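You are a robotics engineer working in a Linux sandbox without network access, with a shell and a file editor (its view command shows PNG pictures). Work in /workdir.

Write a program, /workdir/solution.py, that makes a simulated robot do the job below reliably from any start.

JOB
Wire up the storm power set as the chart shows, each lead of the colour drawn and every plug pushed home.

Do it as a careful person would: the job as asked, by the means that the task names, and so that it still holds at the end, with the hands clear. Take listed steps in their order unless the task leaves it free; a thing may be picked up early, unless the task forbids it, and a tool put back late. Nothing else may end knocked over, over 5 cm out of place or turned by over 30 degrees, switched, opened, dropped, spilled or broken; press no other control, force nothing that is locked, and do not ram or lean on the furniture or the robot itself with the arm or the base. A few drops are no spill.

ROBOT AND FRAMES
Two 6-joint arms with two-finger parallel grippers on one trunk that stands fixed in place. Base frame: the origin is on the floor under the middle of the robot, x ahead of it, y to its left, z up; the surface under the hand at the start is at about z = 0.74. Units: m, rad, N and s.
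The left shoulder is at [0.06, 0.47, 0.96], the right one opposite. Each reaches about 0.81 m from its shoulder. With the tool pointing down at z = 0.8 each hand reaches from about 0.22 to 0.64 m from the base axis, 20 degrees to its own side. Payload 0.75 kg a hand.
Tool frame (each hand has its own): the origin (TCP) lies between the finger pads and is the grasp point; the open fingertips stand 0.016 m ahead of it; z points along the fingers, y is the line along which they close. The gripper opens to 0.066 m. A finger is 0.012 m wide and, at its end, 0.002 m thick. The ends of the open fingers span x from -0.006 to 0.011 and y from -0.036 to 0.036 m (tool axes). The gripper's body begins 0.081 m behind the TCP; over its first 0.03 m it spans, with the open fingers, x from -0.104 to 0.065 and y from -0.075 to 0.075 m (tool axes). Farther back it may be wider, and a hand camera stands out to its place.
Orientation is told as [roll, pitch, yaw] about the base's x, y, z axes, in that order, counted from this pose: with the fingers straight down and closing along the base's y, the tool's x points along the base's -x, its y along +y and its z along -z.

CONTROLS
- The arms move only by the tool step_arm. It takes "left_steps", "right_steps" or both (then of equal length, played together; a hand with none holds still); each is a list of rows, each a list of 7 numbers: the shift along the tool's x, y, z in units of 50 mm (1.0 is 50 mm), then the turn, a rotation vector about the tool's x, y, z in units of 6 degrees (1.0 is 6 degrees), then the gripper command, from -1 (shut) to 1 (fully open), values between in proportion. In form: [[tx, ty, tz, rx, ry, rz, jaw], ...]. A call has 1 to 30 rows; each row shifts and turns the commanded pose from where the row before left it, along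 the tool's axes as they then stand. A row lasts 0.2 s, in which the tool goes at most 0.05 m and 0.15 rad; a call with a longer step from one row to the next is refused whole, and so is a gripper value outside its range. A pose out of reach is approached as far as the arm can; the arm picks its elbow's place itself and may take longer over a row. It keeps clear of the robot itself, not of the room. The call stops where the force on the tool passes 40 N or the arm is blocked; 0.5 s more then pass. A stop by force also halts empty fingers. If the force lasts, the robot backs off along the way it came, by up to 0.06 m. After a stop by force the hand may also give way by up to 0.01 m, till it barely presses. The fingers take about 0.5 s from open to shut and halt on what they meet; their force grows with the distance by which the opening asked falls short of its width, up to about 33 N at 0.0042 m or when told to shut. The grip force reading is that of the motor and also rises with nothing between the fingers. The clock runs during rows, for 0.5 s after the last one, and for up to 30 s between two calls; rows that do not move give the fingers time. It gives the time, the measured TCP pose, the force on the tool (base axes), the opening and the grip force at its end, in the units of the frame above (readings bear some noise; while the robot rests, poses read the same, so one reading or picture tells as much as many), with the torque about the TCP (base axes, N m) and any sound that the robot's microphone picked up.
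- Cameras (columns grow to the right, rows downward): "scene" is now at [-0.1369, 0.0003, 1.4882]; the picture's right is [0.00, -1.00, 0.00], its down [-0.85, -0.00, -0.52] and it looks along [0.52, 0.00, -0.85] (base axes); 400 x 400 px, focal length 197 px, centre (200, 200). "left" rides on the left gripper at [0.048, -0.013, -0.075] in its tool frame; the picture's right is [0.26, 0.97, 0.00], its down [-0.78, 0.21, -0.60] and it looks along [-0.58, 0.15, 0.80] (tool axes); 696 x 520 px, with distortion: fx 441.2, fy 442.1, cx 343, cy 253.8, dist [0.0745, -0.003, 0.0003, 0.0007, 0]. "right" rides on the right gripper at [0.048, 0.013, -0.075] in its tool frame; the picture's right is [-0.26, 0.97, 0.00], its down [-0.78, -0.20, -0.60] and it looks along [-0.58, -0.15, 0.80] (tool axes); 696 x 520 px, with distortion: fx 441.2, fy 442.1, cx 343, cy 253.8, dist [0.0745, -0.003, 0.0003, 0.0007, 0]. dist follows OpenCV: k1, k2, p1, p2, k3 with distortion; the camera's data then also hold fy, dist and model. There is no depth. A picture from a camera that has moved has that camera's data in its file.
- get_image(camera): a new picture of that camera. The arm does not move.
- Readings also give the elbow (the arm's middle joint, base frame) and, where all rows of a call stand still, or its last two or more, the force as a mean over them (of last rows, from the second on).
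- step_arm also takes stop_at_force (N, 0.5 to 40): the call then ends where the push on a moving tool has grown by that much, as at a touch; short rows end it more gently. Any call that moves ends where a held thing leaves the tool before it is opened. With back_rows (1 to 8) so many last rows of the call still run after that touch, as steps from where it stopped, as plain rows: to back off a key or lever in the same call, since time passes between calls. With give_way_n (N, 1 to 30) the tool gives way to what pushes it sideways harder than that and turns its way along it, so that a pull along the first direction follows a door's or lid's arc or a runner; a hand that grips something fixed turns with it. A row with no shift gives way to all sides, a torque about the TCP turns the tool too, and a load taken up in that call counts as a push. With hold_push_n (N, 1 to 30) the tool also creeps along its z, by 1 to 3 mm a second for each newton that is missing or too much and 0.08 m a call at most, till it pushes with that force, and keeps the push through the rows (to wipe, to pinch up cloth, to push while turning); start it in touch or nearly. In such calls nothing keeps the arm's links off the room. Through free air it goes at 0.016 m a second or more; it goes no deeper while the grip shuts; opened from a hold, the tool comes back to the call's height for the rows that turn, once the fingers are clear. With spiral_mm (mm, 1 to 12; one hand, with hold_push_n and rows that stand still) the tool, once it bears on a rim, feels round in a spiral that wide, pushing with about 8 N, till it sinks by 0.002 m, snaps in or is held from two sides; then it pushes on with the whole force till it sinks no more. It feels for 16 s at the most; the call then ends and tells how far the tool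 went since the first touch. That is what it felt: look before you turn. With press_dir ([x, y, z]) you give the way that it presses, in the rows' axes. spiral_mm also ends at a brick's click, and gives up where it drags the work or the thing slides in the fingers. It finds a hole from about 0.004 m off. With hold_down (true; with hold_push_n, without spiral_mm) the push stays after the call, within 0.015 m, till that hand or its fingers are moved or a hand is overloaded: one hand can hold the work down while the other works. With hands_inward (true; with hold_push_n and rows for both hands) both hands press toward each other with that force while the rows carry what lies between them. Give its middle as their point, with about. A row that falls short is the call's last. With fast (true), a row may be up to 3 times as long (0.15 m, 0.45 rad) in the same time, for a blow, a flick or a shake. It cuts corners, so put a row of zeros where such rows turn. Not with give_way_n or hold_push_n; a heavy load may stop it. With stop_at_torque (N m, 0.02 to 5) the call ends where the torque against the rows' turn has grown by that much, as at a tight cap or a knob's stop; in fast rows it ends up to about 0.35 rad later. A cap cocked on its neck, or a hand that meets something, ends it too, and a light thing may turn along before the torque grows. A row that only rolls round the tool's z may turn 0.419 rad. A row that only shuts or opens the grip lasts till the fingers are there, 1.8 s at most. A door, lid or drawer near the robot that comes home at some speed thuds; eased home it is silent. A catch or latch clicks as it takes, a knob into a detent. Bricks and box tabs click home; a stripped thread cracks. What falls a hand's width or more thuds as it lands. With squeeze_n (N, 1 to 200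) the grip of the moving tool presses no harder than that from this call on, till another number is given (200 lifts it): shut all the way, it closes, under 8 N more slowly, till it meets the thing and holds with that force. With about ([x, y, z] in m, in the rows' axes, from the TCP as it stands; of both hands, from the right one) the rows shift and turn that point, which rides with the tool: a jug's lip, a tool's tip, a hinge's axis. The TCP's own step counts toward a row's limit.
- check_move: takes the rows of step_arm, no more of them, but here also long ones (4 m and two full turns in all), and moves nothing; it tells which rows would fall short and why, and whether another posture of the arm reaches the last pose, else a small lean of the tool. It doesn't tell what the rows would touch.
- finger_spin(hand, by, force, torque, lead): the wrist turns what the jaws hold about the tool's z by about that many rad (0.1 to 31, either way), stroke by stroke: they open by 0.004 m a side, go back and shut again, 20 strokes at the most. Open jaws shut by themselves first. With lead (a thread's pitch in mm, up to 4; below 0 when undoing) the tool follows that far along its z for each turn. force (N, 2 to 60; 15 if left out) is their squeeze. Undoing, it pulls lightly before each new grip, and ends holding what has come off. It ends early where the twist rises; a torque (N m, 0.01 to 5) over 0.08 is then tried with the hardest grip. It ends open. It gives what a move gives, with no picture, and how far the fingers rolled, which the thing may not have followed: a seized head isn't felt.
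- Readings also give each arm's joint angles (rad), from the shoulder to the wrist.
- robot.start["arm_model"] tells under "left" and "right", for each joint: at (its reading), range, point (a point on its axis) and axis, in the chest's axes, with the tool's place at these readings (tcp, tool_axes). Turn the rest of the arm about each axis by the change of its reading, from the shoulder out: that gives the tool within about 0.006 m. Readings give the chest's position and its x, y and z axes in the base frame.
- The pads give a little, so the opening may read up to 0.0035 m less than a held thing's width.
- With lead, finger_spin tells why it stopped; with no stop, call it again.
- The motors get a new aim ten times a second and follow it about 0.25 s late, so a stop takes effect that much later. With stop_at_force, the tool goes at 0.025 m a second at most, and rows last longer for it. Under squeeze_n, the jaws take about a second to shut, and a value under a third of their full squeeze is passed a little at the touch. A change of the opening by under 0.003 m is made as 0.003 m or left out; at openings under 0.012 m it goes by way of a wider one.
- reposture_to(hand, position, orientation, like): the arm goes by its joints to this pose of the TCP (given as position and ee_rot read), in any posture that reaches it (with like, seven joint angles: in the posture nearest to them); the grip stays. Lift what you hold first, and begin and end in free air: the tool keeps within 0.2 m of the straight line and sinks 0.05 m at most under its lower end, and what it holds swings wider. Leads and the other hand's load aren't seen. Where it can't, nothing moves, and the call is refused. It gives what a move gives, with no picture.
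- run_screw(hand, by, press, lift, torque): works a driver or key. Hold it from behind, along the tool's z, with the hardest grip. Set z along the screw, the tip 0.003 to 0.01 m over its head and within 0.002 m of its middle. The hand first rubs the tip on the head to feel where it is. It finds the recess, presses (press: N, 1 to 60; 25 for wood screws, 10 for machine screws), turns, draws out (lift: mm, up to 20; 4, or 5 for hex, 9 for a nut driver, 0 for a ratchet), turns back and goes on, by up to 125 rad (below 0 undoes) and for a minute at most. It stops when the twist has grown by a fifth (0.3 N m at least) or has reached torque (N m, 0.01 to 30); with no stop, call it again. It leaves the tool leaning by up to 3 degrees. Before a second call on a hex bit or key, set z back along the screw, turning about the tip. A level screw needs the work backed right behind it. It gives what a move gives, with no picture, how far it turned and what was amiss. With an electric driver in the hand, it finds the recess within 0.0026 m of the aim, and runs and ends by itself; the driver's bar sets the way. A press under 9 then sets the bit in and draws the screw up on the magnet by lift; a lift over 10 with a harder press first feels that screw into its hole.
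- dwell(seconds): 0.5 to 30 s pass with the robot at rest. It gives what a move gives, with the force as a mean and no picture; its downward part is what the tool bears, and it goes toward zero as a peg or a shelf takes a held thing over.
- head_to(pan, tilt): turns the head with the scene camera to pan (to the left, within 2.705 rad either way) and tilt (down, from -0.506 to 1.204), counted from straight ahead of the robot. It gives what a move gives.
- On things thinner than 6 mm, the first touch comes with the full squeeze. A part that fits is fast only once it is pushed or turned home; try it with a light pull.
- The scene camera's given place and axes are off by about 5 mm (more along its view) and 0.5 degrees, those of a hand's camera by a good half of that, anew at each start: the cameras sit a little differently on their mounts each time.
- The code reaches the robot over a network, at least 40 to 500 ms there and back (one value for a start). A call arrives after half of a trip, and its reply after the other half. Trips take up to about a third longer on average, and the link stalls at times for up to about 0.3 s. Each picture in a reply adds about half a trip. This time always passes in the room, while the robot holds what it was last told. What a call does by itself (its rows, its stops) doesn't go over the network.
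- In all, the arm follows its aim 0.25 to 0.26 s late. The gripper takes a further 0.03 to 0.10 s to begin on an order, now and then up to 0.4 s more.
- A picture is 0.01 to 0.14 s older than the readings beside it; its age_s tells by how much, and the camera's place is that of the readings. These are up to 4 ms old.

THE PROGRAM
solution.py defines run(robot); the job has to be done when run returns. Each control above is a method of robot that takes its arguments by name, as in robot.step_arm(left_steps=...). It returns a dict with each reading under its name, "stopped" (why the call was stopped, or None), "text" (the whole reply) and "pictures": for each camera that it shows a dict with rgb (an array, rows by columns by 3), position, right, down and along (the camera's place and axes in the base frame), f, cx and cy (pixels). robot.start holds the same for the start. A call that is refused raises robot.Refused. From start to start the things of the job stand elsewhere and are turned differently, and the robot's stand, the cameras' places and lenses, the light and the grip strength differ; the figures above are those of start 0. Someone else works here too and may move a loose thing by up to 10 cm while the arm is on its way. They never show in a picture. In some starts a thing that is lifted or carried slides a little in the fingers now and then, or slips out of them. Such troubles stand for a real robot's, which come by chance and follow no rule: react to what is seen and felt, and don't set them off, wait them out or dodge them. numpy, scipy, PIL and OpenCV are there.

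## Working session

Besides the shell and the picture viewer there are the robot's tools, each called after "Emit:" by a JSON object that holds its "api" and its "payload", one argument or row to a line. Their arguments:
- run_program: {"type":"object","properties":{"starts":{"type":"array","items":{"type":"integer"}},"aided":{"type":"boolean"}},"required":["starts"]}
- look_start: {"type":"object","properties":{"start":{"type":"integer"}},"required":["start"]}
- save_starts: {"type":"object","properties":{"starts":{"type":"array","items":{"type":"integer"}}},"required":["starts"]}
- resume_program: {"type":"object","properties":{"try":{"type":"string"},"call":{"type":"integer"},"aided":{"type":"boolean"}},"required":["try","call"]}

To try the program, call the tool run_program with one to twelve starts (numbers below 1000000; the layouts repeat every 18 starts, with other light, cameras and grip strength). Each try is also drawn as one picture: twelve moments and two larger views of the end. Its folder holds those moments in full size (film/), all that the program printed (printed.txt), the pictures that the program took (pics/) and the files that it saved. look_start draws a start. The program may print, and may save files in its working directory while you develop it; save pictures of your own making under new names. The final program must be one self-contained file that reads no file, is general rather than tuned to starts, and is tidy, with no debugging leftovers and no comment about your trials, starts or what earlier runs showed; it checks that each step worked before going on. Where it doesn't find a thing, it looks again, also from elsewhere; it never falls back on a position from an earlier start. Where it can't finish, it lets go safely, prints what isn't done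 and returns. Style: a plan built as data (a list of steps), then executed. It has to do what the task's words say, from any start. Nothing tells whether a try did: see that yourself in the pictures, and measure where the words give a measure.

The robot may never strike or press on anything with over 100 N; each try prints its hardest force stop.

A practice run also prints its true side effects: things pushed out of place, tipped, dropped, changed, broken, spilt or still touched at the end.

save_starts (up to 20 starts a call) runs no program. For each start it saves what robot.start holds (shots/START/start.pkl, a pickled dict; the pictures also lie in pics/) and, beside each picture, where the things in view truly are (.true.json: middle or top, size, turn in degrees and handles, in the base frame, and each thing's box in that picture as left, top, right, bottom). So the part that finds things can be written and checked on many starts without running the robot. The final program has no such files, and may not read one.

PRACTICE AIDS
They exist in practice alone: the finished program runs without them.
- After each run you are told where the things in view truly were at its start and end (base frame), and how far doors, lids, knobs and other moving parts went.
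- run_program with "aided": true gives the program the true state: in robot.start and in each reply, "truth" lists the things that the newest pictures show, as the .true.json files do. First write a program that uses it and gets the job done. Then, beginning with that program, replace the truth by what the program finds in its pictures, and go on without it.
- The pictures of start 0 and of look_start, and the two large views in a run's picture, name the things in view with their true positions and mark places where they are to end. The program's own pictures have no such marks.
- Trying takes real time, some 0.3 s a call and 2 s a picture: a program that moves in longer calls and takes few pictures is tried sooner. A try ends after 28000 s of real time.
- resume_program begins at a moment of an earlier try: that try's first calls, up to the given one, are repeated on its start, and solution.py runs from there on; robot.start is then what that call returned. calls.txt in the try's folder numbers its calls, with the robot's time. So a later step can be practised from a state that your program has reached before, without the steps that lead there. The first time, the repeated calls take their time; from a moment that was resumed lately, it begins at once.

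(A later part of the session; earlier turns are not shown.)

```bash
cd /workdir; cat src/c_view.py src/d_plug.py
```

```text
# ---------------------------------------------------------------- pictures

class View:
    """One picture with its lens; T is the camera's pose in the base frame."""

    def __init__(self, picture):
        self.rgb = np.asarray(picture["rgb"], np.float32)
        self.soft = cv2.GaussianBlur(self.rgb, (0, 0), 0.8)
        self.size = np.array(self.rgb.shape[1::-1])
        self.f = np.array([picture["f"], picture.get("fy", picture["f"])])
        self.centre = np.array([picture["cx"], picture["cy"]])
        self.dist = np.array(picture.get("dist", np.zeros(5)), float)
        axes = np.array([picture["right"], picture["down"], picture["along"]], float).T
        self.T = self.read = pose(picture["position"], squared_up(axes))
        self.free, self.likeness = np.ones(self.rgb.shape[:2], np.float32), {}

    def project(self, points):
        c = (np.asarray(points, float) - self.T[:3, 3]) @ self.T[:3, :3]
        xy = c[..., :2] / np.maximum(c[..., 2:], 1e-3)
        x, y = xy[..., 0], xy[..., 1]
        r = np.minimum(x * x + y * y, 4)
        k1, k2, p1, p2, _ = self.dist
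        skew = np.stack([2 * p1 * x * y + p2 * (r + 2 * x * x), p1 * (r + 2 * y * y) + 2 * p2 * x * y], -1)
        return (xy * (1 + k1 * r + k2 * r * r)[..., None] + skew) * self.f + self.centre

    def rays(self, pixels):
        """Directions through the pixels, in base axes."""
        goal = (np.asarray(pixels, float) - self.centre) / self.f
        flat = cv2.undistortPoints(goal.reshape(-1, 1, 2), np.eye(3), self.dist).reshape(goal.shape)
        return np.concatenate([flat, np.ones_like(flat[..., :1])], -1) @ self.T[:3, :3].T

    def hull(self, points):
        """Mask of the convex body with these corners; what lies behind the lens is cut off."""
        depth = (points - self.T[:3, 3]) @ self.T[:3, 2] - 0.012
        i, j = np.nonzero(np.outer(depth > 0, depth <= 0))
        cuts = points[i] + (points[j] - points[i]) * (depth[i] / (depth[i] - depth[j]))[:, None]
        points = np.vstack([points[depth > 0], cuts])
        mask = np.zeros(self.rgb.shape[:2], np.uint8)
        if len(points) > 2:
            local = carry(inverse(self.T), points)
            ring = cv2.convexHull((local[:, :2] / local[:, 2:]).astype(np.float32))[:, 0]
            ring = np.linspace(ring, np.roll(ring, -1, 0), 16, axis=1).reshape(-1, 2)
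            outline = self.project(carry(self.T, np.c_[ring, np.ones(len(ring))]))
            cv2.fillPoly(mask, [outline.round().astype(np.int32)], 1)
        return mask

    def hide(self, points, margin):
        self.free = self.free * (1 - cv2.dilate(self.hull(points), disc(margin)))

    def sees(self, points):
        return sample(self.free, self.project(points)) > 0.9


def disc(radius):
    return cv2.getStructuringElement(cv2.MORPH_ELLIPSE, (2 * radius + 1, 2 * radius + 1))


def sample(image, pixels):
    """The image's values at any array of pixels; zero outside it."""
    flat = pixels.reshape(-1, 2).clip(-9, 9999).astype(np.float32)
    padded = np.vstack([flat, np.zeros((-len(flat) % 256, 2), np.float32)]).reshape(-1, 256, 2)
    values = cv2.remap(image, padded, None, cv2.INTER_LINEAR).reshape((-1,) + image.shape[2:])
    return values[:len(flat)].reshape(pixels.shape[:-1] + image.shape[2:])


def grid(*spans):
    return np.stack(np.meshgrid(*spans, indexing="ij"), -1)


# ---------------------------------------------------------------- sockets

def socket_zones(yz, kind, blur):
    """Shares of hole, coloured disc, white rims and device face at points of a socket's face."""
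    r = norm(yz, axis=-1)
    if kind == "usb":
        hole = np.maximum(abs(yz[..., 0]) - 0.0068, abs(yz[..., 1]) - 0.003)
    else:
        hole = r - (0.0025 if kind == "banana" else 0.00325)
    a, b, c, d = (ndtr(edge / blur) for edge in (hole, hole - 0.0005, r - 0.01056, r - 0.01157))
    return np.stack([1 - a, b - c, a - b + c - d, d], -1)


def spot_socket(view, socket, guess, reach):
    """Best match of the socket's look on the face within reach of the guess, with its score."""
    step, half = 0.0007, 19
    span = np.arange(-int(reach / step) - half, int(reach / step) + half + 1) * step
    yz = grid(span, span)
    pixels = view.project(carry(guess, np.concatenate([0 * yz[..., :1], yz], -1)))
    face = np.sqrt(cv2.GaussianBlur(sample(view.rgb, pixels), (0, 0), 0.7))
    inner = np.arange(-half, half + 1) * step
    paints = np.array([PAINT[name] for name in ("hole", socket.colour, "white", socket.device)])
    look = np.sqrt(socket_zones(grid(inner, inner), socket.kind, 0.0006) @ paints).astype(np.float32)
    score = cv2.matchTemplate(face, look, cv2.TM_CCOEFF_NORMED)
    i, j = np.unravel_index(score.argmax(), score.shape)
    return guess @ pose([0, span[i + half], span[j + half]]), score[i, j]


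def fit_socket(view, socket, guess, spread):
    """Fit the socket's rings to the pixels. Gives its pose, that pose's covariance (shift, pitch
    and yaw in its own axes) and the share of the picture's variance explained; None if unseen."""
    rim = view.project(carry(guess, grid([0], [-0.018, 0.018], [-0.018, 0.018]).reshape(-1, 3)))
    low, high = rim.min(0).astype(int).clip(0), np.minimum(rim.max(0).astype(int), view.size)
    if min(high - low) < 10:
        return None
    window = np.s_[low[1]:high[1], low[0]:high[0]]
    rays = view.rays(grid(np.arange(low[1], high[1]), np.arange(low[0], high[0]))[..., ::-1])

    def placed(x):
        return guess @ pose(x[:3], rot([0, x[3], x[4]]))

    def on_face(x, rays):
        T = placed(x)
        eye, along = carry(inverse(T), view.T[:3, 3]), rays @ T[:3, :3]
        return eye[1:] - along[..., 1:] * (eye[0] / along[..., :1])

    x, steps, spread = np.zeros(6), np.array([2e-5] * 3 + [1e-3] * 2 + [0.02]), np.r_[spread, 0.3]
    for smooth in (2.5, 1.2, 0, 0):
        r = norm(on_face(x, rays), axis=-1)
        used = (r < (0.015 if smooth > 2 else 0.013)) & (view.free[window] > 0.5)
        if used.sum() < 150:
            return None
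        pixel = np.maximum(np.hypot(*np.gradient(r))[used], 1e-5)
        seen = (cv2.GaussianBlur(view.rgb[window], (0, 0), smooth) if smooth else view.rgb[window])[used]
        weight, used_rays = np.ones(len(seen)), rays[used]

        def zones(x):
            return socket_zones(on_face(x, used_rays), socket.kind, pixel * np.hypot(smooth, 0.7 * np.exp(x[5])))

        for _ in range(3):
            B = zones(x)
            to_paints = np.linalg.solve((B.T * weight) @ B + 1e-3 * np.eye(4), B.T * weight)
            paints = to_paints @ seen
            error = seen - B @ paints
            J = np.stack([(zones(x + s) - B) @ paints / s.sum() for s in np.diag(steps)], -1).reshape(len(B), -1)
            J = (J - B @ (to_paints @ J)).reshape(-1, 3, 6)
            weight = 1 / (1 + (norm(error, axis=1) / 25) ** 2)
            Jw = (J * weight[:, None, None]).reshape(-1, 6) / 20 ** 2
            H = Jw.T @ J.reshape(-1, 6) + np.diag(spread ** -2)
            x = x + np.linalg.solve(H, Jw.T @ error.ravel() - x / spread ** 2)
    return placed(x), np.linalg.inv(H)[:5, :5], 1 - np.sum(error ** 2) / np.sum((seen - seen.mean(0)) ** 2)


def find_row(view):
    """Rough pose of the row of devices in the scene picture: the blue controller, with the yellow
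    lamp to its left. None if they don't show."""
    tint = view.rgb / (view.rgb.sum(-1, keepdims=True) + 30)
    tint = tint - np.median(tint, (0, 1))
    blue = ((tint[..., 2] - tint[..., 0]) / 0.2).clip(0, 1)
    yellow = ((tint[..., 1] - tint[..., 2]) / 0.2).clip(0, 1)
    across = np.linspace(-0.115, 0.115, 12)
    parts = [(blue, 1, grid([0.01, 0.03, 0.05], across, [0.035])),
             (blue, 1, grid([0], across, [-0.025, 0.025])),
             (blue, -1, grid([-0.02], across, [-SOCKET_HEIGHT])),
             (blue, -1, grid([0.02], [-0.155, 0.155], [-0.02, 0.02])),
             (yellow, 1, grid([0], SOCKETS["lamp"].y + np.array([-0.025, 0, 0.025]), [-0.02, 0.02]))]
    places = grid(np.arange(0.3, 0.75, 0.005), np.arange(-0.35, 0.35, 0.005), [TABLE_Z + SOCKET_HEIGHT]).reshape(-1, 3)
    score = sum(sign * np.mean([sample(image, view.project(places + p)) for p in points.reshape(-1, 3)], 0)
                for image, sign, points in parts)
    return pose(places[score.argmax()]) if score.max() > 1.2 else None


# ---------------------------------------------------------------- calibration

class Calibration:
    """Where the row stands, and how far each arm's joints and camera are from their readings,
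    fitted to all the sockets seen so far."""

    ROW = [0.03, 0.03, 0.003, 0.06]
    ARM = [0.015] * 3 + [0.05] * 3 + [0.003] * 3 + [0.006] * 3 + [0.004] + [0.002] * 3

    def __init__(self, chains, row):
        self.chains, self.first_row, self.sightings = chains, row, []
        self.spread = np.r_[self.ROW, self.ARM, self.ARM]
        self.x = np.zeros(len(self.spread))
        self.parts = {"left": np.s_[4:20], "right": np.s_[20:36]}

    def row(self, x=None):
        x = self.x if x is None else x
        return self.first_row @ pose(x[:3], turned(yaw=x[3]))

    def socket(self, name, x=None):
        return self.row(x) @ pose([0, SOCKETS[name].y, 0])

    def table(self):
        return self.row()[2, 3] - SOCKET_HEIGHT

    def tool(self, hand, q, x=None):
        """True pose of the tool at the joint readings q."""
        own = (self.x if x is None else x)[self.parts[hand]]
        return shifted(self.chains[hand].forward(q + own[:6]), own[13:16])

    def joints(self, hand, T):
        """Joint readings at which the tool truly has the pose T; None out of reach."""
        own = self.x[self.parts[hand]]
        q = self.chains[hand].solve(shifted(T, -own[13:16]))
        return None if q is None else q - own[:6]

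    def camera(self, hand, q, mount, x=None):
        return self.tool(hand, q, x) @ mount @ nudge((self.x if x is None else x)[self.parts[hand]][6:12])

    def add(self, view, found):
        """Take in the sockets found in a view: name -> (pose, covariance)."""
        seen = [(name, inverse(view.T) @ T, C + np.diag([3e-4, 2e-4, 2e-4, 0.005, 0.005]) ** 2)
                for name, (T, C) in found.items()]
        shared = np.vstack([self.sway(T, view) for T, _ in found.values()])
        noise = block_diag(*[C for _, _, C in seen]) + shared @ shared.T
        self.sightings.append((view.hand, view.q, view.mount, seen, np.linalg.inv(np.linalg.cholesky(noise))))
        for _ in range(3 if len(self.sightings) < 8 else 1):
            self.improve()

    @staticmethod
    def sway(T, view):
        """How the unmodelled play of the arm in one view shows in a socket's measured pose."""
        lever = (T[:3, 3] - view.tool[:3, 3]) @ T[:3, :3]
        J = np.eye(6)
        J[:3, 3:] = np.cross(np.eye(3), lever).T
        return J[[0, 1, 2, 4, 5]] * ([0.0007] * 3 + [0.005] * 3)

    def misfit(self, sighting, x):
        hand, q, mount, seen, whiten = sighting
        camera, errors = self.camera(hand, q, mount, x), []
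        for name, T, _ in seen:
            T = inverse(self.socket(name, x)) @ camera @ shifted(T, T[:3, 3] * x[self.parts[hand]][12])
            errors += [*T[:3, 3], -T[2, 0], T[1, 0]]
        return whiten @ errors

    def improve(self):
        H, g = np.diag(self.spread ** -2), self.x / self.spread ** 2
        for sighting in self.sightings:
            error = self.misfit(sighting, self.x)
            J = np.zeros((len(error), len(self.x)))
            for i in np.r_[0:4, self.parts[sighting[0]]]:
                J[:, i] = (self.misfit(sighting, self.x + 1e-5 * np.eye(len(self.x))[i]) - error) / 1e-5
            weight = 1 / (1 + np.mean(error ** 2) / 9) if len(self.sightings) > 4 else 1
            H, g = H + weight * J.T @ J, g + weight * J.T @ error
        self.x = self.x - np.linalg.solve(H, g)


# ---------------------------------------------------------------- plugs

Plug = namedtuple("Plug", "colour kind T score")


def middle(plug):
    return carry(plug.T, BODY_MIDDLE)


def lying_at(point, yaw):
    return pose(point, turned(yaw=yaw)) @ pose(-BODY_MIDDLE)


def lying_flat(T):
    return lying_at(carry(T, BODY_MIDDLE), heading(T))


def ring(x, radius):
    a = np.linspace(0, 2 * np.pi, 20, endpoint=False)
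    return np.c_[np.full(20, x), radius * np.cos(a), radius * np.sin(a)]


def plug_parts(colour, kind):
    """Corner points of four convex parts: body, strain relief, pin and the start of the lead.
    The shaded rim of a coloured plug doesn't show as its colour, so that looks a little smaller."""
    size, inset = KINDS[kind], {"white": 0.0, "black": 0.00025}.get(colour, 0.0002)
    bevel = 0.0027 - inset
    ball = np.vstack([ring(bevel * np.sin(a), bevel * np.cos(a)) for a in np.linspace(0, np.pi / 2, 4)])
    inner = np.sign(ball + 1e-9) * (np.array([BODY_LENGTH / 2, size.half_width, HALF_HEIGHT]) - bevel - inset)
    body = np.vstack([(ball + inner) * [end, 1, 1] for end in (-1, 1)]) + BODY_MIDDLE
    r, tip = size.pin_half_width - 0.0002, size.pin_length
    if kind == "usb":
        pin = grid([0, tip - 0.0015], [-r, r], [-size.pin_half_height, size.pin_half_height]).reshape(-1, 3)
    else:
        pin = np.vstack([ring(0, r), ring(tip - 0.003, r), ring(tip, 0.0006)])
    return [body, np.vstack([ring(-BODY_LENGTH, 0.0042 - inset), ring(-BODY_LENGTH - 0.01, 0.0028 - inset)]), pin,
            np.vstack([ring(-BODY_LENGTH - 0.009, 0.0022), ring(-BODY_LENGTH - 0.022, 0.003)])]


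PARTS = {(s.colour, s.kind): plug_parts(s.colour, s.kind) for s in SOCKETS.values()}


def likeness(view, colour):
    """Picture of how much each pixel is of this colour: about 0 on the table and 1 on a plug."""
    if colour not in view.likeness:
        r, g, b = cv2.split(view.rgb / view.grey)
        measure = {"red": lambda: (r - g) / 0.7, "green": lambda: (g - np.maximum(r, b)) / 0.35, "gold": lambda: (g - b) / 0.45,
                   "black": lambda: -np.log(0.05 + 0.95 * np.maximum(r, g)) / 0.7, "white": lambda: (np.minimum(r, g) - 1) / 0.3}
        view.likeness[colour] = measure[colour]()
    return view.likeness[colour]


def outline(view, T, parts):
    """Points on the plug's outline (plug axes), their outward normals in the picture and their parts."""
    spacing = max(1.5, 0.0008 * view.f[0] / norm(T[:3, 3] - view.T[:3, 3]))
    rims = []
    for points in parts:
        pixels = view.project(carry(T, points))
        order = cv2.convexHull(pixels.astype(np.float32), returnPoints=False)[:, 0]
        along = np.roll(pixels[order], -1, 0) - pixels[order]
        length = np.maximum(norm(along, axis=1), 1e-9)
        rims.append((points[order], pixels[order], along[:, ::-1] * [1, -1] / length[:, None], length))
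    found = []
    for part, (points, _, normals, length) in enumerate(rims[:3]):
        ends = np.cumsum(length)
        at = np.arange(spacing / 2, ends[-1], spacing)[:300]
        i = np.searchsorted(ends, at)
        points = points[i] + (np.roll(points, -1, 0) - points)[i] * (1 - (ends[i] - at) / length[i])[:, None]
        pixels, keep = view.project(carry(T, points)), np.ones(len(at), bool)
        for _, corners, outward, _ in rims[:part] + rims[part + 1:]:
            keep &= (pixels @ outward.T - np.sum(corners * outward, 1)).max(1) > 1
        found.append((points[keep], normals[i][keep], np.full(keep.sum(), part)))
    return [np.concatenate(column) for column in zip(*found)]


def colour_steps(view, plug, probes, part):
    """How much the plug's own colours fall off outward along each line of probes."""
    metal = likeness(view, "gold" if plug.kind == "banana" else "black")
    across = np.where(part[:, None] == 2, sample(metal, probes), sample(likeness(view, plug.colour), probes))
    drop = across[:, :-6] - across[:, 6:]
    return drop if plug.kind == "banana" else np.where(part[:, None] == 2, abs(drop), drop)


def any_steps(view, plug, probes, part):
    """How much the picture changes along each line of probes: for a white plug in the hand's shadow."""
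    across = np.log(sample(view.soft, probes) + 25)
    return np.tanh(norm(across[:, :-6] - across[:, 6:], axis=-1) / 0.6) * 0.8


def fit_plug(view, plug, spread, windows, steps=colour_steps):
    """Draw the plug's outline onto the edges in the picture. The spread says how far it may shift
    and turn, in its own axes; the score of the result is the share of outline that shows."""
    to_middle, spread = pose(BODY_MIDDLE), np.asarray(spread, float)

    def placed(x):
        return plug.T @ to_middle @ nudge(x) @ inverse(to_middle)

    x = np.zeros(6)
    scale = view.f[0] / norm(middle(plug) - view.T[:3, 3])
    for window in np.maximum(np.array(windows) * 0.001 * scale, 2.0):
        points, normals, part = outline(view, placed(x), PARTS[plug[:2]])
        pixels = view.project(carry(placed(x), points))
        shown = np.minimum(sample(view.free, pixels + 2 * normals), sample(view.free, pixels - 2 * normals)) > 0.9
        if shown.sum() < 0.2 * len(shown) + 10:
            return plug._replace(score=0.0)
        hidden = np.bincount(part[~shown], minlength=3)
        points, normals, part, pixels = points[shown], normals[shown], part[shown], pixels[shown]
        offsets = np.arange(-2 * int(window) - 4, 2 * int(window) + 5) / 2
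        drop, offsets = steps(view, plug, pixels[:, None] + normals[:, None] * offsets[:, None], part), offsets[3:-3]
        rows = np.arange(len(drop))
        best = (drop * np.exp(-0.5 * (offsets / window) ** 2))[:, 1:-1].argmax(1) + 1
        low, top, high = drop[rows, best - 1], drop[rows, best], drop[rows, best + 1]
        error = offsets[best] + (0.25 * (high - low) / np.maximum(2 * top - low - high, 1e-3)).clip(-0.5, 0.5)
        strength = ((top - 0.05) / 0.25).clip(0, 1)
        trust = strength * np.where((part == 2) & (plug.kind != "banana"), 0.3, 1)
        moved = view.project([carry(placed(x + step), points) for step in 1e-5 * np.eye(6)])
        J = np.sum((moved - pixels) * normals, -1).T / 1e-5
        step = np.zeros(6)
        for _ in range(3):
            weight = trust / (1 + ((error - J @ step) / (0.5 * window)) ** 2) / max(1.0, 0.3 * window) ** 2
            step = np.linalg.solve((J.T * weight) @ J + np.diag(spread ** -2), (J.T * weight) @ error - x / spread ** 2)
        x = x + step
    agree = strength * np.exp(-0.5 * ((error - J @ step) / max(0.9, 0.0003 * scale)) ** 2)
    shares = (np.bincount(part, agree, 3) + 0.5 * hidden + 0.5) / (np.bincount(part, minlength=3) + hidden + 1)
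    score = np.max(np.array([[0.5, 0.25, 0.25], [0.4, 0.1, 0.5]] if plug.kind == "banana" else [[0.6, 0.3, 0.1]]) @ shares)
    if steps is colour_steps:
        inside = view.project(carry(placed(x), grid(np.linspace(-0.034, -0.003, 12), [-0.002, 0.002], [0])))
        filled = np.percentile(sample(likeness(view, plug.colour), inside), 70)
        score *= np.clip(filled / (0.25 if plug.colour == "white" else 0.6), 0, 1)
    return plug._replace(T=placed(x), score=score)


def right_way_round(view, plug):
    """Above zero where the lead's colour goes on behind the body rather than before it."""
    ahead = np.arange(0.003, 0.017, 0.002)
    paint, ends = likeness(view, plug.colour).clip(0, 1), []
    for places in (-BODY_LENGTH - ahead, ahead):
        points = carry(plug.T, grid(places, [-0.0012, 0.0012], [0]))
        shown = view.sees(points)
        ends.append(np.mean(np.where(shown, sample(paint, view.project(points)), 0.5)))
    return ends[0] - ends[1]


def blobs(image):
    """How much each place of a millimetre map stands out from all sides as a plug's body does."""
    def moved(layer, by):
        return cv2.warpAffine(layer, np.array([[1, 0, -by[1]], [0, 1, -by[0]]]), layer.shape[::-1])

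    soft, scores = cv2.GaussianBlur(cv2.resize(image, None, fx=0.5, fy=0.5, interpolation=cv2.INTER_AREA), (0, 0), 1.3), []
    for yaw in np.arange(12) * np.pi / 12:
        along, across = turned(yaw=yaw)[:2, :2].T / 2
        inside = (soft + moved(soft, 8 * along) + moved(soft, -8 * along)) / 3
        around = [(moved(soft, a * along + b * across) + moved(soft, c * along + d * across)) / 2
                  for a, b, c, d in ((7, 15, -7, 15), (7, -15, -7, -15), (24, 6, 24, -6), (-24, 6, -24, -6))]
        scores.append(inside - 0.5 * np.max(around, 0) - 0.5 * np.mean(around, 0))
    return np.max(scores, 0)


LYING = np.array([0.006, 0.006, 0.002, 0.12, 0.08, 0.3])
KINDS_OF = {colour: sorted({s.kind for s in SOCKETS.values() if s.colour == colour})
            for colour in ("red", "black", "green", "white")}


def ground(image):
    """The slow changes of a millimetre map."""
    coarse = cv2.medianBlur((image[::4, ::4] * 50 + 128).clip(0, 255).astype(np.uint8), 13)
    return cv2.resize((coarse.astype(np.float32) - 128) / 50, image.shape[::-1])


def top_view(view, colour, places):
    """Likeness to the colour at places on the table, less its slow changes. Only what has that colour
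    at a plug's top and at its bottom counts, and thin gaps, as from a lead lying across, are bridged."""
    shown = sample(view.free * view.table, view.project(places)) > 0.9
    image, low, high = (np.where(shown, sample(likeness(view, colour), view.project(places + [0, 0, z])), 0)
                        .astype(np.float32) for z in (0, -0.004, 0.004))
    body = np.min([cv2.morphologyEx(layer, cv2.MORPH_CLOSE, disc(3)) for layer in (image, low, high)], 0)
    return np.where(shown, body - ground(image), 0).clip(0, 1).astype(np.float32)


def rough_fits(view, colour, point):
    """Poses of a lying plug near the point whose outlines suit the picture: the best few that differ."""
    span, kind, options = np.arange(-0.009, 0.0091, 0.0015), KINDS_OF[colour][0], []
    places = point + grid(span, span, [0]).reshape(-1, 3)
    shifts, gauge = view.project(places) - view.project(point), 0.001 * view.f[0] / norm(point - view.T[:3, 3])
    for yaw in np.arange(40) * np.pi / 20:
        T = lying_at(point, yaw)
        points, normals, part = (column[::2] for column in outline(view, T, PARTS[colour, kind]))
        probes = view.project(carry(T, points)) + shifts[:, None] + np.array([-gauge, gauge])[:, None, None, None] * normals
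        inside, outside = np.where(part == 2, sample(likeness(view, "gold" if kind == "banana" else "black"), probes),
                                   sample(likeness(view, colour), probes))
        drop = np.where((part == 2) & (kind != "banana"), abs(inside - outside), inside - outside)
        weights = np.where(part == 2, 2.5 if kind == "banana" else 0.7, 1)
        scores = np.average(drop.clip(-0.1, 0.4) * sample(view.free, probes).min(0), 1, weights)
        options += [(scores[k], places[k], yaw) for k in np.argsort(-scores)[:30]]
    chosen = []
    for score, place, yaw in sorted(options, key=lambda option: -option[0]):
        if len(chosen) < 3 and score > 0.06 and all(norm(place - p) > 0.009 or abs(wrap(yaw - y)) > 1 for p, y in chosen):
            chosen.append((place, yaw))
    return [Plug(colour, kind, lying_at(place, yaw), 0) for place, yaw in chosen]


def find_plugs(view, colour, places, expected=()):
    """The plugs of a colour that lie within a millimetre grid of places at the height of their axes."""
    best, places = blobs(top_view(view, colour, places)), places[::2, ::2]
    plugs, seeds = [], [np.r_[middle(plug)[:2], places[0, 0, 2]] for plug in expected if view.sees(middle(plug))]
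    while len(seeds) < 8 and best.max() > 0.25:
        i, j = np.unravel_index(best.argmax(), best.shape)
        best[max(i - 5, 0):i + 6, max(j - 5, 0):j + 6] = 0
        seeds.append(places[i, j])

    def is_new(point):
        return all(norm(point - middle(plug)) > 0.012 or plug.score < 0.78 for plug in plugs)

    for seed in filter(is_new, seeds):
        for guess in rough_fits(view, colour, seed):
            if is_new(middle(guess)):
                plugs.append(settle(view, guess))
    return distinct(plugs)


def distinct(plugs):
    """The plausible fits, and of those that overlap the best."""
    plugs = sorted((plug for plug in plugs if plug.score > 0.55), key=lambda plug: -plug.score)
    return [plug for k, plug in enumerate(plugs) if all(norm(middle(plug) - middle(p)) > 0.012 for p in plugs[:k])]


def settle(view, plug):
    """The best fit of any kind of this colour near the plug's pose. If a close search gives a poor fit,
    the search is widened, and then the plug is taken to lie on an edge, on its nose, or both."""
    def tried(lift=0.0, roll=0.0, dip=0.0, spread=1.0, windows=(3, 2, 1.2, 0.7, 0.4)):
        T = plug.T @ pose(BODY_MIDDLE + [0, 0, lift], turned(roll, dip)) @ pose(-BODY_MIDDLE)
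        fits = [fit_plug(view, Plug(plug.colour, kind, T, 0), spread * LYING, windows) for kind in KINDS_OF[plug.colour]]
        return [fit._replace(score=fit.score * (0.9 if lift else 1)) for fit in fits]

    fits = tried(spread=0.5, windows=(1.5, 1.2, 1, 0.7, 0.4))
    if 0.3 < max(fit.score for fit in fits) < 0.8:
        fits += tried()
    if 0.4 < max(fit.score for fit in fits) < 0.72:
        fits += tried(0.002, np.pi / 4) + tried(0.004, 0, 0.3) + tried(0.005, np.pi / 4, 0.3)
    best = max(fits, key=lambda fit: fit.score)
    return best._replace(score=best.score * (1 + 0.5 * min(right_way_round(view, best), 0)))


AROUND = 0.001 * grid(np.arange(-60, 80), np.arange(-40, 41), [2])[:, :, 0]


def clutter(view, plug):
    """For the places AROUND a lying plug's middle: 1 where a lead or another plug shows, a little where unseen."""
    pixels = view.project(carry(lying_flat(plug.T), AROUND + BODY_MIDDLE))
    parts = [sample(cv2.dilate(view.hull(carry(plug.T, part)), disc(2)), pixels) > 0 for part in PARTS[plug[:2]]]
    shown, own, taken = sample(view.free, pixels) > 0.9, np.any(parts, 0), []
    shadow = 0.35 * cv2.dilate(own.astype(np.uint8), disc(5))
    for colour in KINDS_OF:
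        image = np.where(shown, sample(likeness(view, colour), pixels), 0)
        there = image - ground(np.where(own, 0, image)) > 0.55 + shadow * (colour == "black")
        there &= ~(own if colour == plug.colour else parts[2] & ~parts[0])
        taken.append(cv2.morphologyEx(there.astype(np.uint8), cv2.MORPH_OPEN, disc(1)))
    return np.where(shown, np.max(taken, 0), 0.1)


def crowding(taken, plug, along, beside):
    """Square millimetres of clutter within a finger's reach of a place along the plug, and so far beside it."""
    x, y = AROUND[..., 0] - along, AROUND[..., 1]
    return taken[(-0.0085 < x) & (x < 0.0105) & (abs(y) < KINDS[plug.kind].half_width + beside)].sum()


def stretches(view, colour, places):
    """Straight pieces of lead of this colour with nothing beside them, within a millimetre grid of
    places. Each is given as the pose that a plug would have there, both ways round."""
    pixels = view.project(places - [0, 0, 0.004])
    shown = sample(view.free * view.table, pixels) > 0.9
    layers = {name: np.where(shown, sample(likeness(view, name), pixels), 0) for name in KINDS_OF}
    layers = {name: (layer - ground(layer)).clip(0, 0.7) / 0.7 for name, layer in layers.items()}
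    taken = (~shown | (np.max(list(layers.values()), 0) > 0.7)).astype(np.float32)
    own = layers[colour] - (colour == "black") * np.maximum(layers["red"], layers["green"])
    own, span, scores = cv2.GaussianBlur(own, (0, 0), 0.8), np.arange(-18, 19), []
    for yaw in np.arange(16) * np.pi / 16:
        along, across = abs(grid(span, span) @ turned(yaw=yaw)[:2, :2]).transpose(2, 0, 1)
        core, sides = (along < 12) & (across < 1.2), (along < 10) & (6 < across) & (across < 14)
        scores.append(cv2.filter2D(own, -1, core / core.sum()) - 4 * cv2.filter2D(taken, -1, sides / sides.sum()))
    best, yaws, found = np.max(scores, 0), np.argmax(scores, 0) * np.pi / 16, []
    while best.max() > 0.7 and len(found) < 80:
        i, j = np.unravel_index(best.argmax(), best.shape)
        best[max(i - 9, 0):i + 10, max(j - 9, 0):j + 10] = 0
        found += [lying_at(places[i, j], yaws[i, j] + turn) for turn in (0, np.pi)]
    return found


def bare_share(view, plug):
    """Share of the plug's top that shows its colour, in light or shade."""
    top = carry(plug.T, grid(np.linspace(-0.026, -0.003, 12), [-0.003, 0, 0.003], [HALF_HEIGHT]))
    r, g, b = np.moveaxis(sample(view.soft, view.project(top)) / view.grey + 0.05, -1, 0)
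    most, least = np.max([r, g, b], 0), np.min([r, g, b], 0)
    return np.mean({"red": (r > 1.15 * g) & (b > 0.7 * g), "green": g > 1.04 * np.maximum(r, b),
                    "black": (least > 0.6 * most) & (most < 1), "white": (least > 0.7 * most) & (most > 0.4)}[plug.colour])
```

```bash
cd /workdir; cat src/e_hand.py src/f_cell.py src/g_grasp.py
```

```text
# ---------------------------------------------------------------- moving an arm

class Trouble(Exception):
    """A step didn't work as meant."""


class Stuck(Trouble):
    """A plug can't be taken where it lies."""


class Hand:
    """One arm, moved along paths of joint angles. Sag and friction leave each joint short of its
    aim by an amount that depends on the way it last went; that is added in advance."""

    FULL, LIGHT, TIGHT = 0.066, 0.009, 0.005
    STIFFNESS = np.array([170, 300, 400, 82, 200, 13])
    SAG = 1e-3 * np.array([0, -22.7, -6.8, -0.8, 0, 1])
    FRICTION = 1e-3 * np.array([2.4, 18.3, 7.5, 1.5, 3.5, 2.5])

    def __init__(self, robot, name):
        self.robot, self.name, self.side = robot, name, 1 if name == "left" else -1
        self.chain = Chain(robot.start, name)
        self.way, self.bias = np.ones(6), np.zeros(6)
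        self.opening, self.adrift, self.snapped, self.pops = self.FULL, True, False, 0
        self.grasp = self.held = None
        self.grips = 0
        self.take(robot.start)
        self.aim = self.q.copy()

    def take(self, reply):
        self.reply = reply
        read = pose(reply[self.name + "_position"], turned(*reply[self.name + "_ee_rot"]) @ DOWN)
        self.q = self.chain.refine(read, np.array(reply[self.name + "_joint angles"])[JOINTS], 1, 1e-3)
        self.width = reply[self.name + "_grip_width"]
        heard = str(reply.get("heard"))
        if "snap" in heard or "pop" in heard:
            self.snapped = heard.rfind("snap") > heard.rfind("pop")
        self.pops += heard.count("pop")
        if reply.get("heard") and heard != "snap": say("HEARD", heard)  #D
        self.force = np.array(reply.get(self.name + "_mean force", reply[self.name + "_contact_force"]))

    def anchor(self, q):
        """Go to q by an absolute command, so that the aim is known exactly again."""
        T = self.chain.forward(q)
        angles = Rotation.from_matrix(T[:3, :3] @ DOWN).as_euler("xyz")
        try:
            self.take(self.robot.reposture_to(hand=self.name, position=T[:3, 3].tolist(),
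                                              orientation=angles.tolist(), like=np.insert(q, 2, 0).tolist()))
        except self.robot.Refused:
            return
        self.adrift = bool(self.reply["stopped"]) or np.abs(self.q - q).max() > 0.1
        self.aim, self.bias = self.q.copy() if self.adrift else q.copy(), np.zeros(6)

    def play(self, aims, pace=1.0, rest=1, **options):
        """Send the aims as rows, then rest for some rows. Raises Trouble where the arm is stopped."""
        rows, now, jaw = [], self.chain.forward(self.aim), 2 * self.opening / self.FULL - 1
        for aim in aims:
            arc = [self.chain.forward(q) for q in np.linspace(self.aim, aim, 5)]
            span = 4 * np.max([[norm(d[:3]) / 0.044, norm(d[3:]) / 0.13] for d in map(gap, arc[1:], arc)])
            count = int(max(span, np.abs(aim - self.aim).max() / 0.14) / pace) + 1
            for q in np.linspace(self.aim, aim, count + 1)[1:]:
                then = self.chain.forward(q)
                step, now = inverse(now) @ then, then
                rows.append([*(step[:3, 3] / 0.05).tolist(), *np.degrees(rotvec(step[:3, :3]) / 6).tolist(), jaw])
            self.aim = np.array(aim)
        rows += [[0, 0, 0, 0, 0, 0, jaw]] * rest
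        for first in range(0, len(rows), 30):
            try:
                self.take(self.robot.step_arm(**{self.name + "_steps": rows[first:first + 30]}, **options))
            except self.robot.Refused as refusal:
                self.reply = dict(self.reply, stopped=str(refusal))
            short = any("out of reach" in key for key in self.reply)
            if self.reply["stopped"] or short:
                self.aim, self.adrift = self.aim_for(self.q, 0), True
                raise Trouble(f"the {self.name} arm stopped: {self.reply['stopped'] or 'out of reach'}")

    def aim_for(self, q, way):
        """The aim that leaves the joints at q when they come from that way. The shoulder's load grows with the reach."""
        load = np.ones(6)
        load[1] = norm((self.chain.forward(q)[:3, 3] - self.chain.points[1])[:2]) / 0.45
        return q + self.bias + load * (self.SAG + way * self.FRICTION)

    def follow(self, path, pace=1.0, learn=0.5):
        """Move through the joint angles of the path, and learn that share of the miss at its end."""
        aims, before = [], self.q
        for before, q in zip([self.q] + path, path):
            way = np.where(abs(q - before) > 0.0008, np.sign(q - before), self.way)
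            if np.any(way != self.way):
                aims.append(self.aim_for(before, way))
            self.way = way
            aims.append(self.aim_for(q, way))
        self.play(aims, pace)
        note("follow", hand=self.name, path=path, q=self.q, aim=self.aim, before=before, way=self.way, bias=self.bias.copy(), learn=learn)  #D
        driven = ((self.q - before) * self.way > 0.001) | (abs(path[-1] - before) > 0.003)
        self.bias += learn * np.where(driven, path[-1] - self.q, 0).clip(-0.02, 0.02)

    def press(self, q, force, lever):
        """Aim past q by what makes the soft joints exert the force at that lever from the TCP."""
        torques = self.chain.forward(q, True)[1].T @ np.r_[force, cross(lever, force)]
        self.play([self.aim_for(q, self.way) + torques / self.STIFFNESS], pace=0.2, rest=2)

    def ease(self, q):
        """Aim so that the arm, standing near q, neither pushes nor pulls."""
        self.play([self.aim_for(q, 0)], pace=0.3)

    def grip(self, opening, **options):
        self.opening = min(opening, self.FULL)
        self.grips += 1
        self.play([], rest=3, **options)

    def holds_plug(self):
        return self.opening <= self.LIGHT and self.width > 0.0102


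# ---------------------------------------------------------------- the work place

def skin(box):
    """Points over the surface of a box."""
    spans = [np.linspace(a, b, int((b - a) / 0.014) + 2) for a, b in np.reshape(box, (3, 2))]
    points = grid(*spans).reshape(-1, 3)
    return points[np.any((points == box[0::2]) | (points == box[1::2]), axis=1)]


HAND_SKIN = np.vstack([skin(np.array(box)) for box in HAND_BOXES])
FINGER_SKIN = np.linspace(FINGER[:4], FINGER[4:] * [1.25, 1, 1], 7).reshape(-1, 3)
PLUG_SKIN = skin(np.array([-0.038, 0.016, -0.007, 0.007, -0.007, 0.007]))


def plug_box(name):
    """Box round the plug in a socket, as in DEVICES."""
    return [-0.04, 0, SOCKETS[name].y - 0.008, SOCKETS[name].y + 0.008, HALF_HEIGHT]


def fingers(points, width):
    return [(points + [0, width / 2, 0]) * [1, side, 1] for side in (-1, 1)]


class Cell:
    """The two arms before the row of devices: looking, keeping clear and getting about."""

    def __init__(self, robot):
        self.robot = robot
        self.hands = {name: Hand(robot, name) for name in ("left", "right")}
        self.cal, self.greys, self.plugged = None, {}, set()

    def tool(self, hand):
        return self.cal.tool(hand.name, hand.q)

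    def in_row(self, point):
        return carry(inverse(self.cal.row()), point)

    def joints(self, hand, T):
        """Joint readings for the tool pose T, if it lies well within the arm's range and off the robot's stand."""
        q = self.cal.joints(hand.name, T)
        if q is None or hand.chain.margin(q) < 0.08 or q[4] < 0.12 or not 0.3 < q[2] < 2.5:
            return None
        read = hand.chain.forward(q)
        height = read[2, 3] - TABLE_Z
        stand = 0.244 + 0.081 * read[0, 2] + 0.017 * abs(read[0, 1]) - 0.14 * height - max(height - 0.08, 0)
        return q if read[0, 3] > stand else None

    def clearance(self, T, width, but=None, held=None):
        """Least distance of the gripper from the devices and the plugs in them (but for one), and of
        its body from the table. The fingers and a held plug, whose place is better known, are allowed more."""
        boxes = np.vstack([DEVICES] + [plug_box(name) for name in self.plugged - {but}])
        load = [] if held is None else [carry(held.T, PLUG_SKIN)]
        points = carry(inverse(self.cal.row()) @ T, np.vstack([HAND_SKIN] + fingers(FINGER_SKIN, width) + load))
        x, y, z = points.T[:, :, None]
        out = [np.maximum(boxes[:, 0] - x, x - boxes[:, 1]), np.maximum(boxes[:, 2] - y, y - boxes[:, 3]), z - boxes[:, 4]]
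        apart = (norm(np.maximum(out, 0), axis=0) + np.minimum(np.max(out, 0), 0)).min(1)
        body = len(HAND_SKIN)
        return min(apart[:body].min(), apart[body:].min() + 0.005, z[:body].min() + SOCKET_HEIGHT)

    def line(self, hand, goal, q=None):
        """Joint path along which the tool goes straight to the goal."""
        q = hand.q if q is None else q
        start, path = self.cal.tool(hand.name, q), []
        way = gap(goal, start)
        for part in np.linspace(0, 1, int(max(norm(way[:3]) / 0.025, norm(way[3:]) / 0.1)) + 2)[1:]:
            q = self.joints(hand, blend(start, goal, part))
            path += [] if q is None else [q]
        if q is None:
            raise Trouble(f"out of the {hand.name} arm's reach")
        return path

    def travel(self, hand, goal):
        """Take the tool to a pose in free air, by a way that keeps clear of the devices and over the leads."""
        end = self.joints(hand, goal)
        if end is None:
            raise Trouble(f"out of the {hand.name} arm's reach")
        start, width = self.tool(hand), max(hand.width, hand.opening)
        room = min(0.032, *(self.clearance(T, width, held=hand.held) for T in (start, goal))) - 0.002
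        floor = min(start[2, 3], goal[2, 3], self.cal.table() + 0.09) - 0.006
        back, best = -self.cal.row()[:3, 0], None
        for away, up in ((0, 0), (0.03, 0.02), (0.06, 0.03), (0, 0.07), (0.1, 0.05), (0.06, 0.12), (0.14, 0.12)):
            for ends in ([start], [goal], [start, goal]) if up else ([],):
                stops = [self.joints(hand, shifted(T, away * back + [0, 0, up])) for T in ends]
                path = [q for q in stops if q is not None] + [end]
                poses = [self.cal.tool(hand.name, q) for a, b in zip([hand.q] + path, path)
                         for q in np.linspace(a, b, int(np.abs(b - a).max() / 0.12) + 4)]
                spare = min(min(self.clearance(T, width, held=hand.held) - room, T[2, 3] - floor) for T in poses)
                if spare >= 0:
                    return hand.follow(path)
                if best is None or spare > best[0]:
                    best = spare, path
        if best[0] + max(room, 0.004) < 0:
            raise Trouble(f"no clear way for the {hand.name} arm")
        hand.follow(best[1])

    @staticmethod
    def rest_pose(hand):
        return tool_pose([0.27, 0.53 * hand.side, 0.99], yaw=0.2 * hand.side)

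    def park(self, hand):
        if norm(self.tool(hand)[:3, 3] - self.rest_pose(hand)[:3, 3]) > 0.04:
            self.travel(hand, self.rest_pose(hand))
        if hand.adrift:
            hand.anchor(hand.chain.solve(self.rest_pose(hand)))

    def shift(self, hand, goal, learn=0.5, pace=0.6):
        """Take the tool straight to a pose nearby, gently."""
        hand.follow(self.line(hand, goal), pace, learn)

    def use(self, name):
        """The named hand, with the other one out of its way."""
        self.park(self.hands["right" if name == "left" else "left"])
        return self.hands[name]

    def look(self, hand):
        """A picture from the hand's camera, placed by the calibration, with the fingers masked."""
        view = View(self.robot.get_image(camera=hand.name)["pictures"][hand.name])
        view.hand, view.q, view.width = hand.name, hand.q, hand.width
        view.mount = inverse(hand.chain.forward(hand.q)) @ view.read
        self.place(view)
        for finger in fingers(FINGER, hand.width):
            view.hide(carry(view.tool, finger), 3)
        self.mark_table(view)
        note("look", view=view, x=self.cal.x.copy(), row=self.cal.first_row)  #D
        return view

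    def place(self, view):
        view.tool = self.cal.tool(view.hand, view.q)
        view.T = self.cal.camera(view.hand, view.q, view.mount)

    def table_grid(self, centre=None, reach=0.0, step=0.001):
        """Places before the devices at a lying plug's height: all of them, or those round a centre."""
        (x0, x1), (y0, y1) = TABLE_SPAN
        if centre is not None:
            x, y, _ = self.in_row(centre)
            x0, x1, y0, y1 = x - reach, x + reach, y - reach, y + reach
        places = grid(np.arange(x0, x1, step), np.arange(y0, y1, step), [HALF_HEIGHT - SOCKET_HEIGHT])
        return carry(self.cal.row(), places[:, :, 0])

    def mark_table(self, view):
        """Note which pixels the devices leave free, and the table's colour among them."""
        view.table = np.ones_like(view.free)
        for x0, x1, y0, y1, top in DEVICES:
            corners = grid([x0, x1], [y0, y1], [-SOCKET_HEIGHT, top]).reshape(-1, 3)
            view.table *= 1 - view.hull(carry(self.cal.row(), corners))
        for name in self.plugged:
            view.table *= 1 - view.hull(carry(self.cal.socket(name), PLUG_SKIN))
        pixels = view.project(self.table_grid(step=0.004)[25:-15])
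        values = sample(view.rgb, pixels)[sample(view.free * view.table, pixels) > 0.99]
        if len(values) > 200:
            self.greys[view.hand] = np.percentile(values, 55, axis=0).clip(20).astype(np.float32)
        view.grey = self.greys.get(view.hand, np.full(3, 140, np.float32))

    def sight_sockets(self, view, names, reach, depths=(0,)):
        """Measure those of the named sockets that the view shows, and calibrate on them. They are
        sought within reach of their expected places, and so much farther along the line of sight."""
        found = {}
        for name in names:
            guess = self.cal.socket(name)
            ray = guess[:3, 3] - view.T[:3, 3]
            if norm(ray) > 0.36 or not view.sees(carry(guess, grid([0], [-reach, 0, reach], [0]))).any():
                continue
            spots = [spot_socket(view, SOCKETS[name], shifted(guess, depth * ray / norm(ray)), reach) for depth in depths]
            guess, score = max(spots, key=lambda spot: spot[1])
            if score > 0.7 and view.sees(carry(guess, grid([0], [-0.01, 0.01], [-0.01, 0.01]))).all():
                fit = fit_socket(view, SOCKETS[name], guess, [0.02] * 3 + [0.1] * 2)
                if fit and fit[2] > 0.9:
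                    found[name] = fit[:2]
        if found:
            self.cal.add(view, found)
            self.place(view)
        note("sockets", found=found, x=self.cal.x.copy())  #D
        return found

    def facing(self, hand, point, distance, dip, yaw=0.0, roll=0.0):
        """Tool pose from which the camera sees the point between the fingers, looking down by dip."""
        ray = np.array([-0.64, 0, 0.77])
        R = tool_pose([0, 0, 0], np.pi / 2 - dip - np.arcsin(0.64), yaw + heading(self.cal.row()), roll)[:3, :3]
        return pose(point - R @ (distance * ray + [0.048, 0, -0.075]), R)

    def find_devices(self):
        """Park both arms and find the row in the scene picture."""
        for hand in self.hands.values():
            if self.cal is not None:
                self.park(hand)
            rest = hand.chain.solve(self.rest_pose(hand))
            hand.anchor(rest)
            if hand.adrift:
                hand.follow([rest])
        for pan, tilt in ((0, 0.95), (0, 0.75), (0.3, 0.9), (-0.3, 0.9)):
            self.robot.head_to(pan=pan, tilt=tilt)
            row = find_row(View(self.robot.get_image(camera="scene")["pictures"]["scene"]))
            if row is not None:
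                self.cal = Calibration({name: hand.chain for name, hand in self.hands.items()}, row)
                return
        raise Trouble("the charge controller is not in sight")

    def viewpoint(self, hand, y, distance, dip, yaw=0.0, roll=0.0, room=0.025):
        """A reachable pose like the one wished for, to look at the place y on the socket line."""
        point = carry(self.cal.row(), [0, y, 0])
        ahead = point - hand.chain.points[1]
        wish, easy = np.array([distance, dip, yaw, roll]), [distance + 0.04, 0.5, np.arctan2(ahead[1], ahead[0]), 0]
        for part in (0, 0.35, 0.7, 1):
            goal = self.facing(hand, point, *(wish + part * (easy - wish)))
            if self.joints(hand, goal) is not None and self.clearance(goal, hand.FULL) > room:
                return goal
        return None

    def calibrate(self, name):
        """Look at the sockets from several sides, beginning with those that have no twin."""
        hand, known = self.use(name), False
        for y, distance, dip, yaw, roll in ((0.02, 0.26, 0.6, -0.3, 0), (0.215, 0.22, 0.55, 0.3, 0),
                                            (0.385, 0.19, 0.7, 0, 0.25), (0.06, 0.2, 0.65, -0.8, 0),
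                                            (0.02, 0.19, 0.5, -0.1, -0.3)):
            side = hand.side
            goal = self.viewpoint(hand, y * side, distance, dip, yaw * side, roll * side, 0.025 if known else 0.06)
            if goal is not None:
                self.travel(hand, goal)
                view = self.look(hand)
                known = known or bool(self.sight_sockets(view, ["lamp", "LAMP", "FAN", "fan"], 0.06, np.arange(-3, 4) * 0.02))
                if known:
                    self.sight_sockets(view, SOCKETS, 0.025)
        if not known:
            raise Trouble(f"the {name} camera doesn't find the sockets")


# ---------------------------------------------------------------- choosing a grasp

# The hand's tilt toward the pin, its lean sideways and its turn from the pin's heading.
Grasp = namedtuple("Grasp", "hand tilt lean turn")
TILTS = (0.35, 0.43, 0.27, 0.5, 0.2, 0.57, 0.12, 0.64)
HOVER = pose([0, 0, -0.08])
RELAY_COST = {"banana": 2.0, "barrel": 2.0, "usb": 3.0}


def grip_pose(tilt, lean=0.0, turn=0.0, width=2 * HALF_HEIGHT):
    """Pose of the tool in the axes of a lying plug, with the fingertips just over the table."""
    T = tool_pose(BODY_MIDDLE - [0.001, 0, 0], tilt, turn, lean)
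    tips = grid([-0.006, 0.006], [-width / 2, width / 2], [0.016]).reshape(-1, 3) @ T[:3, :3].T
    return T @ pose([0, 0, (HALF_HEIGHT - 0.0005 + tips[:, 2].min()) / -T[2, 2]])


def opening_for(kind):
    return 2 * KINDS[kind].half_width + 0.016


def cheapest(*options):
    return min(options, key=lambda option: option[0])


class Planner(Cell):
    """Which hand is to hold a plug in which way. Options are rated by a cost; inf if impossible."""

    def strain(self, hand, poses, width, but=None):
        """Cost of the tool's poses near the limits of the arm and near the devices."""
        cost = 0.0
        for T in poses:
            q = self.joints(hand, T)
            if q is None:
                return np.inf
            cost = max(cost, 2 * max(0.6 - q[2], 0) + 3 * max(0.3 - q[4], 0))
        room = min(self.clearance(T, width, but) for T in poses)
        return cost + 100 * max(0.009 - room, 0) if room > 0.003 else np.inf

    def grasp_cost(self, grasp, T, kind):
        tool = lying_flat(T) @ grip_pose(*grasp[1:])
        askew = 2 * abs(grasp.lean) + 4 * grasp.lean ** 2 + 2.5 * abs(np.sin(grasp.turn))
        return askew + self.strain(grasp.hand, [tool, tool @ HOVER], opening_for(kind))

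    def best_roll(self, hand, held, name):
        """Cost and roll about the pin with which a plug, held so in the tool's axes, best goes in."""
        kind, best = SOCKETS[name].kind, (np.inf, 0.0)
        for roll in (0,) if kind == "usb" else (0, 0.15, -0.15, 0.3, -0.3, 0.45, -0.45, 0.6, -0.6):
            if 1.5 * abs(roll) < best[0]:
                poses = [self.cal.socket(name) @ pose(place, turned(roll)) @ inverse(held)
                         for place in ([0, 0, 0], [-0.055, 0, 0], [-0.065, 0, 0.04])]
                cost = 1.5 * abs(roll) + self.strain(hand, poses, 2 * KINDS[kind].half_width + 0.008, name)
                best = cheapest(best, (cost, roll))
        return best

    def holds(self, name):
        """The hands and tilts with which the socket can be served, with their costs."""
        options = [(2 * abs(tilt - TILTS[0]) + self.best_roll(hand, inverse(grip_pose(tilt)), name)[0], hand, tilt)
                   for hand in self.hands.values() for tilt in TILTS]
        return sorted((option for option in options if option[0] < np.inf), key=lambda option: option[0])

    def best_lean(self, hand, tilt, turn, T, kind, limit=np.inf):
        """Cost and grasp, with the lean and the slight turn that suit a plug lying at T best."""
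        best = limit, None
        for skew in (0, 0.3, -0.3):
            for lean in (0, 0.1, -0.1, 0.2, -0.2, 0.3, -0.3, 0.45, -0.45):
                if 2 * abs(lean) + 4 * lean ** 2 + 2.5 * abs(np.sin(skew)) < best[0]:
                    grasp = Grasp(hand, tilt, lean, turn + skew)
                    best = cheapest(best, (self.grasp_cost(grasp, T, kind), grasp))
        return best if best[1] else (np.inf, None)

    def direct_grasp(self, T, kind, holds, limit=np.inf):
        """Cost and grasp for a plug lying at T that serves to plug it in."""
        best = np.inf, None
        for cost, hand, tilt in holds:
            more, grasp = self.best_lean(hand, tilt, 0.0, T, kind, min(best[0], limit) - cost)
            best = cheapest(best, (cost + more, grasp))
        return best

    def best_place(self, grasp, kind, places, limit=np.inf, leans=(0, 0.2, -0.2)):
        """Cost, pose and grasp for laying a plug, held by the grasp, at one of the rated places."""
        best = limit, None, None
        for cost, T in places:
            for lean in leans:
                if cost + 2 * abs(lean) + 4 * lean ** 2 < best[0]:
                    held = Grasp(grasp.hand, grasp.tilt, lean, np.pi * round(grasp.turn / np.pi))
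                    best = cheapest(best, (cost + self.grasp_cost(held, T, kind), T, held))
        return best if best[2] else (np.inf, None, None)

    def relay_grasp(self, T, kind, places):
        """Cost and grasp for a plug lying at T that serves to lay it down at one of the places."""
        best = np.inf, None
        for turn in (0, np.pi):
            for tilt in (0.2, 0.0, 0.4, -0.2, 0.6):
                for hand in self.hands.values():
                    cost, grasp = self.best_lean(hand, tilt, turn, T, kind, best[0])
                    if grasp:
                        cost += 0.3 * abs(tilt - 0.2) + 0.1 * turn
                        best = cheapest(best, (cost + self.best_place(grasp, kind, places, best[0] - cost)[0], grasp))
        return best
```

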